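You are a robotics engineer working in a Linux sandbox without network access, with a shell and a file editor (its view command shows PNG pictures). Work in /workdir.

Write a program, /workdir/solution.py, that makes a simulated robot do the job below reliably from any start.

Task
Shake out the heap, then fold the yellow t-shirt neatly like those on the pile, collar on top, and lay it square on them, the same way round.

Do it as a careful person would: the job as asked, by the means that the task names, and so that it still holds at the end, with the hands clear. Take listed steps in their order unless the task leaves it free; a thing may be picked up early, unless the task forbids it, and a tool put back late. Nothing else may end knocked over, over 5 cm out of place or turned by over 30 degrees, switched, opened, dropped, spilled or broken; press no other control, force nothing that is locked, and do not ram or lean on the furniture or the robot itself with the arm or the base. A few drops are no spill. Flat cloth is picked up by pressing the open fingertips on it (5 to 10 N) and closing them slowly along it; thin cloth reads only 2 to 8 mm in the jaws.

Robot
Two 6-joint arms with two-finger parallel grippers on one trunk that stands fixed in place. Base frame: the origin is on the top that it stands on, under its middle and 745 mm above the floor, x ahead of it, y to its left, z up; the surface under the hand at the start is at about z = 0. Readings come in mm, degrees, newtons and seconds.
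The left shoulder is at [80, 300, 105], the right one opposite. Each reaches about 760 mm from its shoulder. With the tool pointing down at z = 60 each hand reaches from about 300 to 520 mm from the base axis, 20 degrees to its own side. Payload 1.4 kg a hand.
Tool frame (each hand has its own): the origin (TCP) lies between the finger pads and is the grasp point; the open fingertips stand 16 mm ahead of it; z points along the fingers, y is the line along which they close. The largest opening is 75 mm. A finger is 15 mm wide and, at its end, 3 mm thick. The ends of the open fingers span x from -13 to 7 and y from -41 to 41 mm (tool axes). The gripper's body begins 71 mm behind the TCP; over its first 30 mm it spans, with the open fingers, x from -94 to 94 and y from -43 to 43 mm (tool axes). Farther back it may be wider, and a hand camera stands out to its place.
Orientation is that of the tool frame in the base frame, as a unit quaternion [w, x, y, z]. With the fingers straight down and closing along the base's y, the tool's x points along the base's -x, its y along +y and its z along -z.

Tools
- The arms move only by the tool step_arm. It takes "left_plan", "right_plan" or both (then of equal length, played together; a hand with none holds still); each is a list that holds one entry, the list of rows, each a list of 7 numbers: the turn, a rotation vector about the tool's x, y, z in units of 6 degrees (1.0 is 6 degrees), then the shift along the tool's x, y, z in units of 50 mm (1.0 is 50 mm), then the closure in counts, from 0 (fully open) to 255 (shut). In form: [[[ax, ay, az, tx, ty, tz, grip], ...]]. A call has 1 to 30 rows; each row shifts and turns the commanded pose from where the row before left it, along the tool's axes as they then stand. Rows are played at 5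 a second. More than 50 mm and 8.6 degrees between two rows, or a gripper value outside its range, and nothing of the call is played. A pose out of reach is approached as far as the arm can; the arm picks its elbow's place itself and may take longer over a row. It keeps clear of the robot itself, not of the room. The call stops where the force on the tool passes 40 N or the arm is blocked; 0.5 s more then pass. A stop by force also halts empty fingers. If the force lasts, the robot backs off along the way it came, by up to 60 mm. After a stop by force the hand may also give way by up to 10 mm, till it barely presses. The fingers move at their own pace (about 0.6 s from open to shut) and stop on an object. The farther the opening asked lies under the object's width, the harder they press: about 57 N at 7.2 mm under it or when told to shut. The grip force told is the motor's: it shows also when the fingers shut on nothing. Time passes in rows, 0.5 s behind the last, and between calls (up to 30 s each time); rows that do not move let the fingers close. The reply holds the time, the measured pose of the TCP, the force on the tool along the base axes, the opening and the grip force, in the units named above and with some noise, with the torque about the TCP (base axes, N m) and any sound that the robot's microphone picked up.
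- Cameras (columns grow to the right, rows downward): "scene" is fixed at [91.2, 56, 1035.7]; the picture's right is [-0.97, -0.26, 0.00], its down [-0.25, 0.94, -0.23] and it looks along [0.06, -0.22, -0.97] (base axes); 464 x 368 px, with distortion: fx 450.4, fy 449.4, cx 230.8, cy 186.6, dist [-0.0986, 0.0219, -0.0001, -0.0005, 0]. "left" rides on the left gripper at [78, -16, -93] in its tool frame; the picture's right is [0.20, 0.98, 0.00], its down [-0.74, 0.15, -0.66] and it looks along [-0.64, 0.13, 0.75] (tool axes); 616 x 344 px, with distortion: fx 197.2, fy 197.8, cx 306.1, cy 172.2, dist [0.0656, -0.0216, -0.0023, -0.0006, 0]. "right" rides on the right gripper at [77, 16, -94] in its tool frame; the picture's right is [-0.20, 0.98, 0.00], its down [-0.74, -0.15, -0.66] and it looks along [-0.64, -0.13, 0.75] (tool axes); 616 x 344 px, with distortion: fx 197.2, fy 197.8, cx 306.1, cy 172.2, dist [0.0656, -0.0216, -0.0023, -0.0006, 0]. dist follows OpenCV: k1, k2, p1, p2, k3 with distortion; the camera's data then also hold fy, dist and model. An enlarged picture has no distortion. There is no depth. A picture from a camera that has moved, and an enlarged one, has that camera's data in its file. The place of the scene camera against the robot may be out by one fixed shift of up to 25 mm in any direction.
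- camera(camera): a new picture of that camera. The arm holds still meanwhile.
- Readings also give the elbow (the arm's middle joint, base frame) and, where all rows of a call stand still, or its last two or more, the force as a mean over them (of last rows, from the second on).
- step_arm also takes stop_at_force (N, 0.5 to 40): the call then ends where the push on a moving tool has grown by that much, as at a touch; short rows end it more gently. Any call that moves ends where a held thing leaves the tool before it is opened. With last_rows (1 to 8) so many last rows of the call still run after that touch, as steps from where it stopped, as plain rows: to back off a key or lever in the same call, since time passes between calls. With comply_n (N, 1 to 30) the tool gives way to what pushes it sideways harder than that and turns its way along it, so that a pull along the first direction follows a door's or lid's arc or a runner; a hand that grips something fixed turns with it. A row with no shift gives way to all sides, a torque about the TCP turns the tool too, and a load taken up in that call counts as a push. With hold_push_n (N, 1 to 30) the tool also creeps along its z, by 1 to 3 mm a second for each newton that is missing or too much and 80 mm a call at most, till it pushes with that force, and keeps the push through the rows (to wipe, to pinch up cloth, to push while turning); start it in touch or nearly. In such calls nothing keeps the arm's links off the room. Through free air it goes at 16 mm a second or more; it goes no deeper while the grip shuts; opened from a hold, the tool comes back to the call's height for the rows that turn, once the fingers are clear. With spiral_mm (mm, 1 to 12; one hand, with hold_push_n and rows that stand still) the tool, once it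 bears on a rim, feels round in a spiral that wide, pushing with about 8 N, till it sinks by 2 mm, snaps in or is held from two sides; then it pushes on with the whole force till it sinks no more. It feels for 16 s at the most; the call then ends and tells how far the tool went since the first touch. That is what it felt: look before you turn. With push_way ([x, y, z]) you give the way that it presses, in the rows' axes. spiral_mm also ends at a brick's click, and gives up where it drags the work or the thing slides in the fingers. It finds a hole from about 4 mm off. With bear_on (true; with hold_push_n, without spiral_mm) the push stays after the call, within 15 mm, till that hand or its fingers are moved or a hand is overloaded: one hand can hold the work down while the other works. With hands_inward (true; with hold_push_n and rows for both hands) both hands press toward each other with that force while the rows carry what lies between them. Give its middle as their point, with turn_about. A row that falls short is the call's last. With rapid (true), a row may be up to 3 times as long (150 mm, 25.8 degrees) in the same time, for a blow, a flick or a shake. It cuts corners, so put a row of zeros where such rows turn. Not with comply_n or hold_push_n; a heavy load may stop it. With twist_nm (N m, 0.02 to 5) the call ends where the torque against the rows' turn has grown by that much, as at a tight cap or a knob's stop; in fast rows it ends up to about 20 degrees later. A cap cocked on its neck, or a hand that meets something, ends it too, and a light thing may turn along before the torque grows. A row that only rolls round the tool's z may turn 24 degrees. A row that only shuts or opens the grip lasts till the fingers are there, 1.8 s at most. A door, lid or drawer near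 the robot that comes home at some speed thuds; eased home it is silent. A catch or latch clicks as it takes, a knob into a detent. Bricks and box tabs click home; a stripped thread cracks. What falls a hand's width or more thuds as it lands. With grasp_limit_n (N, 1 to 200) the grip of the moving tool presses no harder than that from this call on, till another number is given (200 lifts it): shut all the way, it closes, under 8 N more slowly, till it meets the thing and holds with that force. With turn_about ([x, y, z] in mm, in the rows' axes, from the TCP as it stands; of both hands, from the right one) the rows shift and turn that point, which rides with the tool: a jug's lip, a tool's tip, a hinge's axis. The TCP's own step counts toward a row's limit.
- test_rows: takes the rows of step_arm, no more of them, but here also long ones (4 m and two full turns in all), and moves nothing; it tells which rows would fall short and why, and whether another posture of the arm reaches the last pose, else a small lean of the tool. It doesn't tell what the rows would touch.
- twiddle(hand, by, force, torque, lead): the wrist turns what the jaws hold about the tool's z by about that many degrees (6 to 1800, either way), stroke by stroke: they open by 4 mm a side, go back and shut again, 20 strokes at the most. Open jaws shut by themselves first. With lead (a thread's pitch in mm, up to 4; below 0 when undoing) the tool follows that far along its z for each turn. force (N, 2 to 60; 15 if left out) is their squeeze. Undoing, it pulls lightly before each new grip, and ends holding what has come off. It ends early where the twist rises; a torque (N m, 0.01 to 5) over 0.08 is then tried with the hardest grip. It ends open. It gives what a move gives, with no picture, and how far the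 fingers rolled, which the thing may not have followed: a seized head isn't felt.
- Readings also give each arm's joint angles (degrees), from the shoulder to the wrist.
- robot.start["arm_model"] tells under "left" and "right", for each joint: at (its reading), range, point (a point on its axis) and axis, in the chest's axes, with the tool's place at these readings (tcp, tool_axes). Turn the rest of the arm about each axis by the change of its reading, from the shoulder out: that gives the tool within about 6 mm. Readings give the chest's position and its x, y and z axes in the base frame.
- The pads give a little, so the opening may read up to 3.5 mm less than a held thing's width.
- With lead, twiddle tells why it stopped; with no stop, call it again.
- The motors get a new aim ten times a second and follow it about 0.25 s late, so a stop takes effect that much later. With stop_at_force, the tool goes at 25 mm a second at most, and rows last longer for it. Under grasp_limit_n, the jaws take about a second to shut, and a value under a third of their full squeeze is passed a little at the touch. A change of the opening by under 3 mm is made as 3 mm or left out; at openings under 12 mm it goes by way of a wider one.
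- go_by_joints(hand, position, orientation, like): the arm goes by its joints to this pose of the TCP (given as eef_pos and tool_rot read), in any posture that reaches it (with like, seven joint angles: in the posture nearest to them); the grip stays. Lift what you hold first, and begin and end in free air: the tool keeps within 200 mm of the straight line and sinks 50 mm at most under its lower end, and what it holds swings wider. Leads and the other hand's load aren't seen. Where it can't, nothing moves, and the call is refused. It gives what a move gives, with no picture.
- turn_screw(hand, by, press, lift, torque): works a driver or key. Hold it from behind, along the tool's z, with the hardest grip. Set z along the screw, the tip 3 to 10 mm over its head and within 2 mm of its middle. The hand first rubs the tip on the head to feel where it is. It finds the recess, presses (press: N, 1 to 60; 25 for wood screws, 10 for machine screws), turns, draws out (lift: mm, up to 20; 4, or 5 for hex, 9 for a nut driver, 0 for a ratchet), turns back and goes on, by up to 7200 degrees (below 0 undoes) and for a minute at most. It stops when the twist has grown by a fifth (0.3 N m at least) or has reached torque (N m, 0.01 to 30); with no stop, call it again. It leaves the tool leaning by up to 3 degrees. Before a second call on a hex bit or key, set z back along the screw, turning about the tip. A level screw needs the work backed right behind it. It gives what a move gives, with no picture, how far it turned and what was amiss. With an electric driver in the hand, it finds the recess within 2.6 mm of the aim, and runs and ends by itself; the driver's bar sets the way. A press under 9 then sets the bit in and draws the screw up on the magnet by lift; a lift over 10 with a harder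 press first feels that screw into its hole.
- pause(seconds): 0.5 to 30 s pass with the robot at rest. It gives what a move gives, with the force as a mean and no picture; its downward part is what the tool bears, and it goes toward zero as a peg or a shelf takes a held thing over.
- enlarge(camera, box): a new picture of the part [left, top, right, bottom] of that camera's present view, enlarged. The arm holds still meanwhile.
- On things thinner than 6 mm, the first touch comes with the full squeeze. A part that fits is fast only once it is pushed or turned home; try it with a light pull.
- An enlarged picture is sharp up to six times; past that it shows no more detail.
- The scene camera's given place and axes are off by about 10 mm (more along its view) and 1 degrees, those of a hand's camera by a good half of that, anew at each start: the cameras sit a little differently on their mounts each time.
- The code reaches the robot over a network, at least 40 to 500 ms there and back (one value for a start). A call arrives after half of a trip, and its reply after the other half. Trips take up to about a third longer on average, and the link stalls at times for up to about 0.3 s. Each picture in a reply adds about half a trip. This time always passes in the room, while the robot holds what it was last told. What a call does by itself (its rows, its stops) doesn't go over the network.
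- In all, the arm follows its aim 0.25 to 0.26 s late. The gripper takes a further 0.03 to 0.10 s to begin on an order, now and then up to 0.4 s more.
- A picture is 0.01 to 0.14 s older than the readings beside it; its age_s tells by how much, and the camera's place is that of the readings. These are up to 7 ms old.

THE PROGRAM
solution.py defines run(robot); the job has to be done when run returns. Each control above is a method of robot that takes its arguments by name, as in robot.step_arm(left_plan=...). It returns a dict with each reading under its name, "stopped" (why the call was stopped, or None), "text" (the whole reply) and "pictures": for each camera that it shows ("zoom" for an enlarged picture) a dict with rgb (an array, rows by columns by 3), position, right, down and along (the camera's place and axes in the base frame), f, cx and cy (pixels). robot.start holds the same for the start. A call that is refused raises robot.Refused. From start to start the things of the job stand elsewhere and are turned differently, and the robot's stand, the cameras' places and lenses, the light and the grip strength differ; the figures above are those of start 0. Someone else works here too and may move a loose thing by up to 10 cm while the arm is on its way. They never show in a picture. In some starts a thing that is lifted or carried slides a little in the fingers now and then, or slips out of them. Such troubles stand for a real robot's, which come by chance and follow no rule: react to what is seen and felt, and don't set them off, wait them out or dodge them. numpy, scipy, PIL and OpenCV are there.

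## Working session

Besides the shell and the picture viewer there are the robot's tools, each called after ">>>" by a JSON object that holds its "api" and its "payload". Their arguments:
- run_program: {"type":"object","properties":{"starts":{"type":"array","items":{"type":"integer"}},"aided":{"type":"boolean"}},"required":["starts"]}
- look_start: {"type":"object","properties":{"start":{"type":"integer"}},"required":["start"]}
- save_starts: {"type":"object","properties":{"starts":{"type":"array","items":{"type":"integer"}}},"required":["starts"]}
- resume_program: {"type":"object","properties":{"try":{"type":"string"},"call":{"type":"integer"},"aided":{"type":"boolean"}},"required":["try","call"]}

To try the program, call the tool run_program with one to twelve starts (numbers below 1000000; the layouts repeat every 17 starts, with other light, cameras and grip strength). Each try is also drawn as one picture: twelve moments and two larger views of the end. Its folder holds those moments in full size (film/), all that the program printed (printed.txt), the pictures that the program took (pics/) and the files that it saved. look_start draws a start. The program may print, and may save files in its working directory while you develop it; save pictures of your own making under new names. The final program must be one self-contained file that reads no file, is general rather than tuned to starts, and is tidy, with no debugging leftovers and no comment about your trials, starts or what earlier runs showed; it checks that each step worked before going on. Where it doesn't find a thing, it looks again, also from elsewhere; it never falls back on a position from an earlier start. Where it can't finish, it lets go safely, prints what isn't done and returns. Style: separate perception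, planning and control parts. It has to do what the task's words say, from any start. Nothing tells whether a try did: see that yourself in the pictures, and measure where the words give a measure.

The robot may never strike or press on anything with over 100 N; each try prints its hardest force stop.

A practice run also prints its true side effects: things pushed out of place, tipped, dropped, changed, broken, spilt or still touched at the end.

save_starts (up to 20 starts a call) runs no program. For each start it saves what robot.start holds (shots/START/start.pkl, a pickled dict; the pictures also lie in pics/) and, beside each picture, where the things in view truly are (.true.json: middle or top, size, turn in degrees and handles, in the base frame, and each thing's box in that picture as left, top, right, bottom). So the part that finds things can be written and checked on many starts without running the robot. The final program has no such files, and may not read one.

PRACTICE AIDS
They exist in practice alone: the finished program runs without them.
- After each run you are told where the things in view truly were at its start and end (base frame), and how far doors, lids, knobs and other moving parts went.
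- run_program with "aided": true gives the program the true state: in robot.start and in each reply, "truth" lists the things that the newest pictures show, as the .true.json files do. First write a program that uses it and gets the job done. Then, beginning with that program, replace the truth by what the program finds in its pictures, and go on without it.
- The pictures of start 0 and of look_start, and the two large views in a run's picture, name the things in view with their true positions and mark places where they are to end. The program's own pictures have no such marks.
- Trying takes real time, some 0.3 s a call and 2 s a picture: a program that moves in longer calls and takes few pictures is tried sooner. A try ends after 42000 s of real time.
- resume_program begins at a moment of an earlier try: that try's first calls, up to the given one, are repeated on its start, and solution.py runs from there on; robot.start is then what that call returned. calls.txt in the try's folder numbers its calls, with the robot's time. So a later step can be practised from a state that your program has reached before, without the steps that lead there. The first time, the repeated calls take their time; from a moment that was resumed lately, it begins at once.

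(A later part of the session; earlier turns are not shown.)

View /workdir/tmp/a.png

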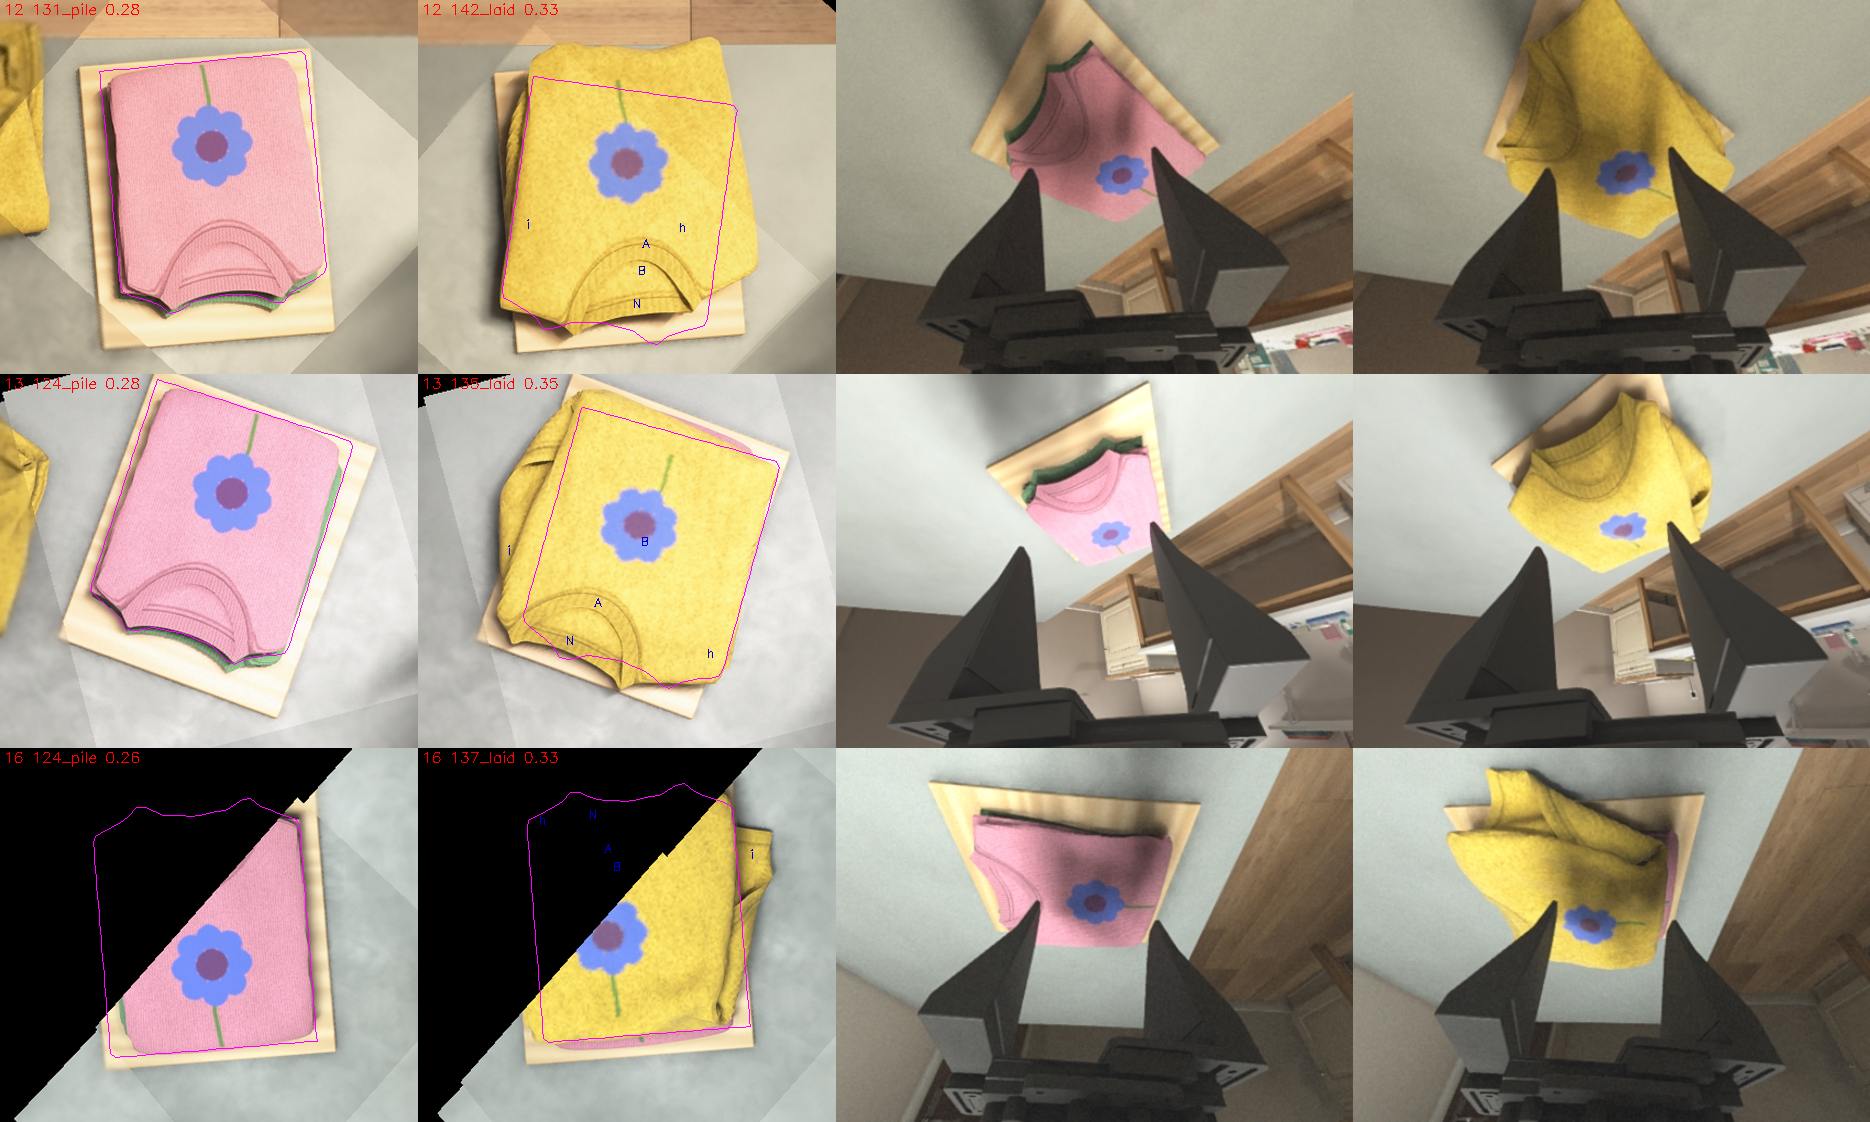

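```bash
cd /workdir && wc -l src/*.py
```

```text
   51 src/a_head.py
  155 src/b_sight.py
  317 src/c_reach.py
   41 src/ctl0.py
   71 src/d_calib.py
   65 src/dev.py
  113 src/e_arms.py
  153 src/f_station.py
   85 src/g_shirt.py
  147 src/h_moves.py
  333 src/i_plans.py
  103 src/j_job.py
   30 src/kin.py
   38 src/x_ops.py
 1702 total
```

```bash
cd /workdir && cat src/a_head.py src/j_job.py solution.py
```

```text
"""Shake out a heaped t-shirt, fold it, and lay it on the pile of folded shirts.

Lengths are in mm and angles in degrees, in the robot's base frame.
"""
import itertools
import re
from typing import NamedTuple

import cv2
import numpy as np
from scipy import ndimage
from scipy.optimize import least_squares
from scipy.spatial.distance import cdist
from scipy.spatial.transform import Rotation

SIDE = {"left": 1.0, "right": -1.0}
OTHER = {"left": "right", "right": "left"}


class Setback(Exception):
    """A step did not have the effect that it should have had."""


class NoWay(Setback):
    """A step was not begun, because the arms cannot make it."""


class Missed(Setback):
    """The fingers came up empty, and the cloth lies as before."""


def unit(v):
    v = np.asarray(v, float)
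    return v / max(np.linalg.norm(v), 1e-9)


def direction(angle):
    return np.array([np.cos(np.radians(angle)), np.sin(np.radians(angle))])


def bearing(v):
    return float(np.degrees(np.arctan2(v[1], v[0])))


def wrap(angle, period=360.0):
    return (angle + period / 2) % period - period / 2


def turned(points, angle):
    c, s = direction(angle)
    return np.asarray(points, float) @ np.array([[c, s], [-s, c]])
from h_moves import *
# =============================================================================
# The job
# =============================================================================

PACKET_TOP = PILE_TOP + 14.0


class Job:
    def __init__(self, robot):
        self.station = Station(robot)
        self.handler = Handler(self.station)
        self.arms, self.cell = self.station.arms, self.station.cell
        self.cloth = self.frame = self.pile_place = self.pile_hand = None

    def prepare(self):
        self.pile_hand, glimpsed = self.station.spot_pile()
        self.cell.open_side = SIDE[self.pile_hand]
        area, centre = pink_patch(self.station.view_from_above(self.pile_hand, glimpsed))
        self.pile_place = centre if area else glimpsed
        self.station.robot.note('pile at', glimpsed, area, centre)  # DEV
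        self.station.calibrate(self.pile_place)

    def locate(self, name, points, guess, shift=80, turn=25):
        self.station.park()
        self.cloth = self.station.look()
        self.frame, fit = match(self.cloth, points, guess, shift, turn)
        self.station.robot.show(name, self.cloth.rgb, [], [self.cloth.outline, self.frame.place(points)])  # DEV
        self.station.robot.note('located', name, self.frame.origin, round(self.frame.heading, 1), round(fit, 2), self.cloth.area)  # DEV
        return fit

    def open_heap(self):
        self.station.park()
        self.cloth = self.station.look()
        self.handler.shake_out([outer_grips(self.cloth)], BY_CUFFS)
        return self.locate('cuff', pattern(end=295), Frame([480, 45 * self.cell.open_side], 180))

    def hang_by_hem(self, lay=BY_HEM):
        self.handler.shake_out([hem_grips(self.cloth, self.frame)], lay)
        return self.locate('hem', without_hem(pattern()), Frame([155, 0], lay.slant * self.cell.open_side))

    def smooth_hem(self):
        strokes = curls(self.cloth, self.frame)
        for scoop in strokes:
            self.handler.roll_out(scoop)
        if strokes:
            self.locate('smoothed', without_hem(pattern()), self.frame, 20, 5)

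    def fold_by_hanging(self, lay=BY_SIDE):
        side = self.cell.open_side
        hands = (self.pile_hand, OTHER[self.pile_hand])
        self.handler.shake_out([dict(zip(hands, fold_line_grips(self.cloth, self.frame, side, inset)))
                                for inset in (15, 24, 35, 50)], lay)
        return self.locate('sidehang', without_hem(pattern([-side])), Frame([325, 228 * side], -90 * side))

    def carry(self, moves, pace=40.0):
        """Makes the moves at once if the arms can, else one after the other."""
        try:
            self.handler.carry(moves, pace)
        except NoWay:
            if len(moves) == 1:
                raise
            self.station.robot.note('one by one')  # DEV
            for move in moves:
                self.handler.carry([move], pace)

    def fold_side(self, side, folded, name='side'):
        moves = side_fold(self.cloth, self.frame, side)
        if moves:
            self.carry(moves)
            self.locate(name, without_hem(pattern(folded)), self.frame, 20, 5)

    def fold_across(self):
        self.handler.carry(cross_fold(self.cloth, self.frame), 45.0)
        return self.locate('half', FOLDED, self.frame, 30, 10)

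    def find_pile(self, colour=pink, z=PILE_TOP):
        return find_pile(self.station.view_from_above(self.pile_hand, self.pile_place), colour, z)

    def fetch_pile(self, home):
        hand = self.pile_hand
        for goal in pile_places(self.cloth, self.frame, home):
            if any(carries(self.cell, self.arms.now, stacking(self.cloth, self.frame, goal), 45.0)):
                self.station.robot.note('goal', goal.place(FOLDED_MIDDLE), goal.heading)  # DEV
                self.handler.slide(hand, sliding(self.cell, hand, home, goal, PILE_TOP))
                return self.look_at_pile('pile', pink, PILE_TOP, goal)[0]
        raise NoWay("there is no place where both hands reach the pile")

    def look_at_pile(self, name, colour, z, guess):
        self.station.stand_clear(self.pile_hand)
        top = self.station.look(colour, z - 4)
        frame, fit = match(top, FOLDED, guess, 40, 20)
        self.station.robot.show(name, top.rgb, [], [top.outline, frame.place(FOLDED)])  # DEV
        self.station.robot.note('located', name, frame.place(FOLDED_MIDDLE), round(frame.heading, 1), round(fit, 2), top.area)  # DEV
        return frame, fit

    def lay_on(self, pile):
        self.handler.carry(stacking(self.cloth, self.frame, pile), 45.0)
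        return self.look_at_pile('laid', yellow, PACKET_TOP, pile)

    def return_pile(self, pile, home):
        self.handler.slide(self.pile_hand, sliding(self.cell, self.pile_hand, pile, home, PACKET_TOP))
        return self.find_pile(yellow, PACKET_TOP)
import sys; sys.path.insert(0,'/workdir/src')
from j_job import *
from dev import *
@guarded
def run(robot):
    s=start_no(); J=Job(robot); dry(J)
    V['hem'],V['z'],V['side']={0:(2,5,1),1:(1,5,1),2:(3,5,1),5:(4,5,1),13:(2,7,1),12:(1,7,1),3:(2,5,1),4:(1,5,2),6:(3,5,1),7:(4,5,2),10:(2,7,1),16:(4,7,1)}.get(s%17,(2,5,1))
    robot.note('variant',V)
    J.prepare(); g=J.cell.open_side; robot.keep('state',J.cell.offsets,J.station.correction)
    J.open_heap(); fit=J.hang_by_hem(BY_HEM._replace(stroke={1:155,2:175,3:115,4:175}[V['hem']]))
    if fit<.45: return
    J.smooth_hem()
    if J.cloth.flower is not None: J.fold_by_hanging(); J.fold_side(g,(1,-1))
    else: J.fold_side(g,[g]); J.fold_side(-g,(1,-1))
    for side in (g,-g): J.fold_side(side,(1,-1),'tuck')
    J.fold_across()
    home,fit=J.find_pile(); robot.note('home',home.place(FOLDED_MIDDLE),home.heading,fit,things(robot))
    pile=J.fetch_pile(home); robot.note(things(robot))
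    try: J.lay_on(pile); robot.note(things(robot))
    except NoWay as e: robot.note('NoWay',e)
    end,fit=J.return_pile(pile,home); robot.note('end',end.place(FOLDED_MIDDLE),end.heading,fit,things(robot))
```

```bash
cd /workdir && cat src/b_sight.py src/g_shirt.py src/d_calib.py
```

```text
from a_head import *
# =============================================================================
# Perception: cameras and the map of the table
# =============================================================================


class View:
    """A picture with its camera, whose place is corrected by a turn and a shift."""

    def __init__(self, picture, turn=np.eye(3), shift=np.zeros(3)):
        self.rgb = np.ascontiguousarray(picture["rgb"])
        self.position = turn @ picture["position"] + shift
        self.axes = np.array([picture["right"], picture["down"], picture["along"]]) @ turn.T
        self.focal = np.array([picture["f"], picture.get("fy", picture["f"])])
        self.centre = np.array([picture["cx"], picture["cy"]])
        self.dist = np.array(picture.get("dist", np.zeros(5)), float)
        self.size = np.array(self.rgb.shape[1::-1])

    def pixels(self, points):
        """Where points show in the picture; those that the camera cannot see lie far outside it."""
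        x, y, z = np.moveaxis((np.asarray(points) - self.position) @ self.axes.T, -1, 0)
        x, y = x / np.maximum(z, 1.0), y / np.maximum(z, 1.0)
        k1, k2, p1, p2, k3 = self.dist
        r2 = x * x + y * y
        scale = 1 + r2 * (k1 + r2 * (k2 + r2 * k3))
        bent = np.stack([x * scale + 2 * p1 * x * y + p2 * (r2 + 2 * x * x),
                         y * scale + 2 * p2 * x * y + p1 * (r2 + 2 * y * y)], -1)
        return np.where(((r2 < 3.2) & (z > 1))[..., None], bent * self.focal + self.centre, -1000.0)

    def shows(self, points, margin=0.0):
        pixels = self.pixels(points)
        return ((pixels >= margin) & (pixels <= self.size - 1 - margin)).all(-1)

    def rays(self, pixels):
        flat = (np.asarray(pixels, float).reshape(-1, 1, 2) - self.centre) / self.focal
        flat = cv2.undistortPoints(flat, np.eye(3), self.dist).reshape(-1, 2)
        return flat @ self.axes[:2] + self.axes[2]

    def on_level(self, pixels, z=0.0):
        rays = self.rays(pixels)
        return self.position + rays * (z - self.position[2]) / np.minimum(rays[:, 2:], -1e-3)

    def sample(self, points, image=None):
        pixels = self.pixels(points).astype(np.float32)
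        return cv2.remap(self.rgb if image is None else image, pixels, None, cv2.INTER_LINEAR,
                         borderMode=cv2.BORDER_REPLICATE)


def hue_mask(rgb, hues, saturation, value=45):
    h, s, v = np.moveaxis(cv2.cvtColor(rgb.astype(np.float32), cv2.COLOR_RGB2HSV), -1, 0)
    return ((h - hues[0]) % 360 < (hues[1] - hues[0]) % 360) & (s > saturation) & (v > value)


def yellow(rgb):
    """The yellow cloth; the hue that parts it from wood follows the picture's colour cast."""
    plain = rgb[hue_mask(rgb, (38, 72), 0.47) & (rgb.max(-1) < 252)]
    hue = np.median(cv2.cvtColor(plain[None].astype(np.float32), cv2.COLOR_RGB2HSV)[0, :, 0]) if len(plain) else 47.0
    return hue_mask(rgb, (hue - 7, 80), 0.27)


def pink(rgb):
    red, green, blue = np.moveaxis(rgb / np.maximum(rgb.max(-1, keepdims=True), 1).astype(np.float32), -1, 0)
    return (red + blue - 2 * green > np.interp(rgb.max(-1), [60, 110, 250], [0.6, 0.2, 0.08])) & (blue > green - 0.02)


MAP_ORIGIN, MAP_SHAPE = np.array([-140.0, -900.0]), (840, 1800)


def map_points(z):
    x, y = np.indices(MAP_SHAPE, dtype=np.float32) + MAP_ORIGIN[:, None, None].astype(np.float32)
    return np.stack([x, y, np.full_like(x, z)], -1)


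def lookup(image, points):
    """The values of a map of the table at these points."""
    cells = np.clip(np.round(np.asarray(points)[..., :2] - MAP_ORIGIN), 0, np.subtract(MAP_SHAPE, 1)).astype(int)
    return image[cells[..., 0], cells[..., 1]]


def disk(radius):
    return cv2.getStructuringElement(cv2.MORPH_ELLIPSE, (2 * radius + 1, 2 * radius + 1))


def largest_patch(mask):
    labels, count = ndimage.label(mask)
    return labels == np.bincount(labels.ravel())[1:].argmax() + 1 if count else np.zeros(mask.shape, bool)


def depth_within(mask):
    return cv2.distanceTransform(mask.astype(np.uint8), cv2.DIST_L2, 5)


class TableMap:
    """The table from above, one cell a mm, put together from views; later views cover earlier ones."""

    def __init__(self, views, z=4.0):
        points = map_points(z)
        self.rgb, self.seen = np.zeros(MAP_SHAPE + (3,), np.uint8), np.zeros(MAP_SHAPE, bool)
        for view in views:
            rows, columns = np.nonzero(view.shows(points[::12, ::12], -12))
            if len(rows):
                part = np.s_[12 * rows.min():12 * rows.max() + 12, 12 * columns.min():12 * columns.max() + 12]
                shown = view.shows(points[part], 1)
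                self.rgb[part][shown], self.seen[part][shown] = view.sample(points[part])[shown], True


class Patch:
    """The largest patch of a mask on the map: its outline, and how far inside it each cell lies."""

    def __init__(self, mask, seen, name):
        mask = largest_patch(cv2.morphologyEx((mask & seen).astype(np.uint8), cv2.MORPH_CLOSE, disk(2)))
        if mask.sum() < 1500:
            raise Setback(f"the {name} is not in view")
        contour = max(cv2.findContours(mask.astype(np.uint8), cv2.RETR_EXTERNAL, cv2.CHAIN_APPROX_NONE)[0], key=len)
        self.mask = cv2.fillPoly(np.zeros(MAP_SHAPE, np.uint8), [contour], 1) > 0
        self.seen = depth_within(seen) > 4
        self.outline = contour[:, 0, ::-1] + MAP_ORIGIN
        self.area = float(self.mask.sum())
        self.centre = np.argwhere(self.mask).mean(0) + MAP_ORIGIN
        self.inside = depth_within(self.mask) - depth_within(~self.mask)

    def tips(self, radius):
        """Corners of the outline as (point, outward direction, share of their surroundings that is covered)."""
        around = np.argwhere(disk(radius))[::3] - radius
        covered = lookup(self.mask, self.outline[:, None] + around)
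        share = ndimage.gaussian_filter1d(covered.mean(1), 2, mode="wrap")
        hidden = ndimage.maximum_filter1d(~lookup(self.seen, self.outline), radius, mode="wrap")
        sharpest = np.flatnonzero((share == ndimage.minimum_filter1d(share, 45, mode="wrap")) & (share < 0.44) & ~hidden)
        return [(self.outline[k], -unit(around[covered[k]].mean(0)), share[k]) for k in sorted(sharpest, key=share.item)]

    def edge(self, point, outward, breadth=6.0, reach=60.0):
        """Where the outline lies farthest out near a point; the point itself if that is out of view."""
        along, across = turned(self.outline - point, -bearing(outward)).T
        near = np.flatnonzero((abs(along) < reach) & (abs(across) < breadth))
        if not len(near):
            return point
        found = self.outline[near[along[near] > along[near].max() - 3]].mean(0)
        return found if lookup(self.seen, found) else point


def without_specks(mask):
    return cv2.morphologyEx(mask.astype(np.uint8), cv2.MORPH_OPEN, disk(2)) > 0


class Cloth(Patch):
    """A shirt of the given colour on the map, and the middle of its flower print if that shows."""

    def __init__(self, table, colour=yellow):
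        self.rgb = table.rgb  # DEV
        smooth = cv2.GaussianBlur(table.rgb, (0, 0), 1.0)
        fabric = without_specks(colour(smooth))
        petals = without_specks(hue_mask(smooth, (205, 265), 0.33, 60)) & (depth_within(~fabric) < 45)
        super().__init__(fabric | petals, table.seen, colour.__name__ + " shirt")
        petals = np.argwhere(largest_patch(without_specks(hue_mask(smooth, (200, 262), 0.2, 60)) & self.mask))
        self.flower = petals.mean(0) + MAP_ORIGIN if len(petals) > 1500 else None
from b_sight import *
# =============================================================================
# Perception: the shirt's shape
# =============================================================================
# Points of a shirt are (u, v): u runs from the hem to the collar, v across from the middle.

LENGTH, HALF_WIDTH = 437.0, 159.0
HALF_OUTLINE = np.array([(0, HALF_WIDTH), (257, HALF_WIDTH), (255, 201), (333, 243), (392, 139), (426, 61), (LENGTH, 50),
                         (426, 28), (423, 0)])
FLOWER = np.array([299.0, 0.0])
SIDE_FOLD, CROSS_FOLD, PILE_TOP = 94.0, 210.0, 50.0
FOLDED_MIDDLE = np.array([(CROSS_FOLD + LENGTH) / 2, 0.0])


class Frame:
    """A place and a heading on the table."""

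    def __init__(self, point, heading, local=(0.0, 0.0)):
        self.origin, self.heading = point - turned(local, heading), float(heading)

    def place(self, points):
        return self.origin + turned(points, self.heading)

    def local(self, points):
        return turned(np.asarray(points) - self.origin, -self.heading)

    def way(self, local):
        return unit(turned(local, self.heading))


def pattern(sides=(), start=0.0, end=LENGTH):
    """Points round a shirt whose `sides` (1, -1) are folded in, and of which u = `start` to `end` is left."""
    mask = np.zeros((500, 460), np.uint8)
    cv2.fillPoly(mask, [(np.vstack([HALF_OUTLINE, HALF_OUTLINE[::-1] * [1, -1]]) + [10, 250]).astype(np.int32)], 1)
    mask[:, :int(start) + 10] = mask[:, int(end) + 11:] = 0
    for side in sides:
        mask[(np.arange(500) - 250) * side > SIDE_FOLD] = 0
    return cv2.findContours(mask, cv2.RETR_EXTERNAL, cv2.CHAIN_APPROX_NONE)[0][0][::8, 0] - [10.0, 250.0]


def without_hem(points):
    return points[points[:, 0] > 60]


FOLDED = pattern((1, -1), CROSS_FOLD)


def match(patch, points, guess, shift=80, turn=25, pivot=None):
    """The frame near `guess` that lays a pattern's points on the outline, and the share of them that lie on it."""
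    middle = points.mean(0) if pivot is None else pivot
    steps = np.arange(-shift, shift + 1, 10.0)
    places = guess.place(middle) + np.stack(np.meshgrid(steps, steps), -1).reshape(-1, 2)
    trials = []
    for heading in guess.heading + np.arange(-turn, turn + 1, 5.0):
        laid = places[:, None] + turned(points - middle, heading)
        score = np.where(lookup(patch.seen, laid), np.exp(-(lookup(patch.inside, laid) / 12)**2), 0.5).mean(1)
        trials.append((score.max(), *places[score.argmax()], heading))

    def misses(values):
        cells = Frame(values[:2], values[2], middle).place(shown) - MAP_ORIGIN
        return ndimage.map_coordinates(patch.inside, cells.T, float, order=1, mode="nearest")

    values = np.array(max(trials)[1:])
    shown = points[lookup(patch.seen, Frame(values[:2], values[2], middle).place(points))]
    if len(shown) < len(points) / 4:
        return guess, 0.0
    values = least_squares(misses, values, loss="cauchy", f_scale=6.0, x_scale=[3.0, 3.0, 1.0]).x
    return Frame(values[:2], wrap(values[2]), middle), float((abs(misses(values)) < 10).mean())


def pink_patch(view, z=PILE_TOP):
    """The area and the middle of the pink patch, taken to lie at height z."""
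    try:
        top = Cloth(TableMap([view], z), pink)
    except Setback:
        return 0.0, None
    return top.area, top.centre


def find_pile(view, colour=pink, z=PILE_TOP):
    """The frame of the top shirt on the pile, found by its print and its outline, and how well it fits."""
    top = Cloth(TableMap([view], z - 4), colour)
    if top.flower is None:
        raise Setback("the print on the pile does not show")
    return match(top, FOLDED, Frame(top.flower, 0.0, FLOWER), 10, 180, FLOWER)
from b_sight import *
from c_reach import *
# =============================================================================
# Perception: calibration of the arms and the scene camera
# =============================================================================

SHUT_FINGERS = np.array([(x, side * y, z) for side in (-1, 1) for x, y, z in
                         ((7, 2.0, 16), (-5, 2.0, 16), (7, 10.0, -14), (-35, 3.0, -14))])


def find_fingertips(zoom, tcp, axes):
    """The pixel where the shut fingers end, found by their sharp outline near the expected place, or None."""
    expected = zoom.pixels(tcp + FINGERTIP * axes[:, 2])
    corners = zoom.pixels(tcp + SHUT_FINGERS @ axes.T) - expected
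    hull = cv2.convexHull(corners.astype(np.float32), returnPoints=False).ravel()
    light = np.log(zoom.rgb.max(-1).astype(np.float32) + 10)
    slope = np.stack(np.gradient(cv2.GaussianBlur(light, (0, 0), 1.3) - cv2.GaussianBlur(light, (0, 0), 4.0))[::-1], -1)
    edges = []
    for ends in zip(hull, np.roll(hull, -1)):
        front, rear = sorted(ends, key=lambda k: -SHUT_FINGERS[k, 2])
        edge = corners[rear] - corners[front]
        if SHUT_FINGERS[front, 2] > 0 and np.linalg.norm(edge) > 8:
            outward = turned(unit(edge), 90)
            outward *= np.sign(outward @ (corners[front] - corners.mean(0)))
            rise = np.pad(np.tanh(slope @ outward / 0.04), 250)
            lines = [250 + np.linspace(corners[front], corners[front] + turned(edge, swing), 12)[1:-1]
                     for swing in range(-9, 10, 3)]
            edges.append(np.max([np.mean([rise[v:v + zoom.size[1], u:u + zoom.size[0]] for u, v in line.round().astype(int)], 0)
                                 for line in lines], 0))
    score = np.mean(edges, 0) + np.min(edges, 0)
    distance = np.linalg.norm(np.stack(np.indices(score.shape)[::-1], -1) - expected, axis=-1)
    score[distance > 75 * zoom.focal[0] / np.linalg.norm(tcp - zoom.position)] = 0
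    return np.array(np.unravel_index(score.argmax(), score.shape)[::-1], float) if score.max() > 1.05 else None


def camera_correction(view, values):
    turn = Rotation.from_rotvec(values[:3], degrees=True).as_matrix()
    return turn, view.position - turn @ view.position + values[3:]


def fit_calibration(scene, sightings, touches):
    """Joint offsets and the scene camera's correction, from fingertips seen by it and from touches of the table."""

    def parts(values):
        return {"left": np.radians(values[:6]), "right": np.radians(values[6:12])}, camera_correction(scene, values[12:18])

    def misses(values):
        offsets, (turn, shift) = parts(values)
        found = []
        for hand, tool, ray in sightings:
            tcp, axes = offset_tool(hand, *tool, offsets[hand])
            found += list(np.cross(turn.T @ (tcp + FINGERTIP * axes[:, 2] - shift) - scene.position, unit(ray)) / 2.5)
        for hand, tool in touches:
            tcp, axes = offset_tool(hand, *tool, offsets[hand])
            found.append((tcp[2] + FINGERTIP * axes[2, 2] - np.hypot(5.5 * axes[2, 0], 2.5 * axes[2, 1])) / 0.8)
        return np.array(found)

    def residuals(values):
        offsets = parts(values)[0]
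        usual = []
        for hand in SIDE:
            poses = np.array([pose([x, y * SIDE[hand]], 60.0, 0.0) for x, y in ((300, 300), (430, 200), (300, 0))])
            usual += list((offset_tool(hand, poses[:, :3], tool_axes(poses), offsets[hand])[0] - poses[:, :3]).ravel() / 12.0)
        found = misses(values)
        tempered = np.sign(found) * 2 * np.sqrt(np.log1p(found**2 / 4))
        return np.r_[tempered if robust else found, usual, values[:12] / 3.0, values[12:15] / 1.0, values[15:] / 18.0]

    values = np.zeros(18)
    for robust in (False, True):
        values = least_squares(residuals, values, x_scale=[1.0] * 15 + [10.0] * 3).x
    return (*parts(values), misses(values))
```

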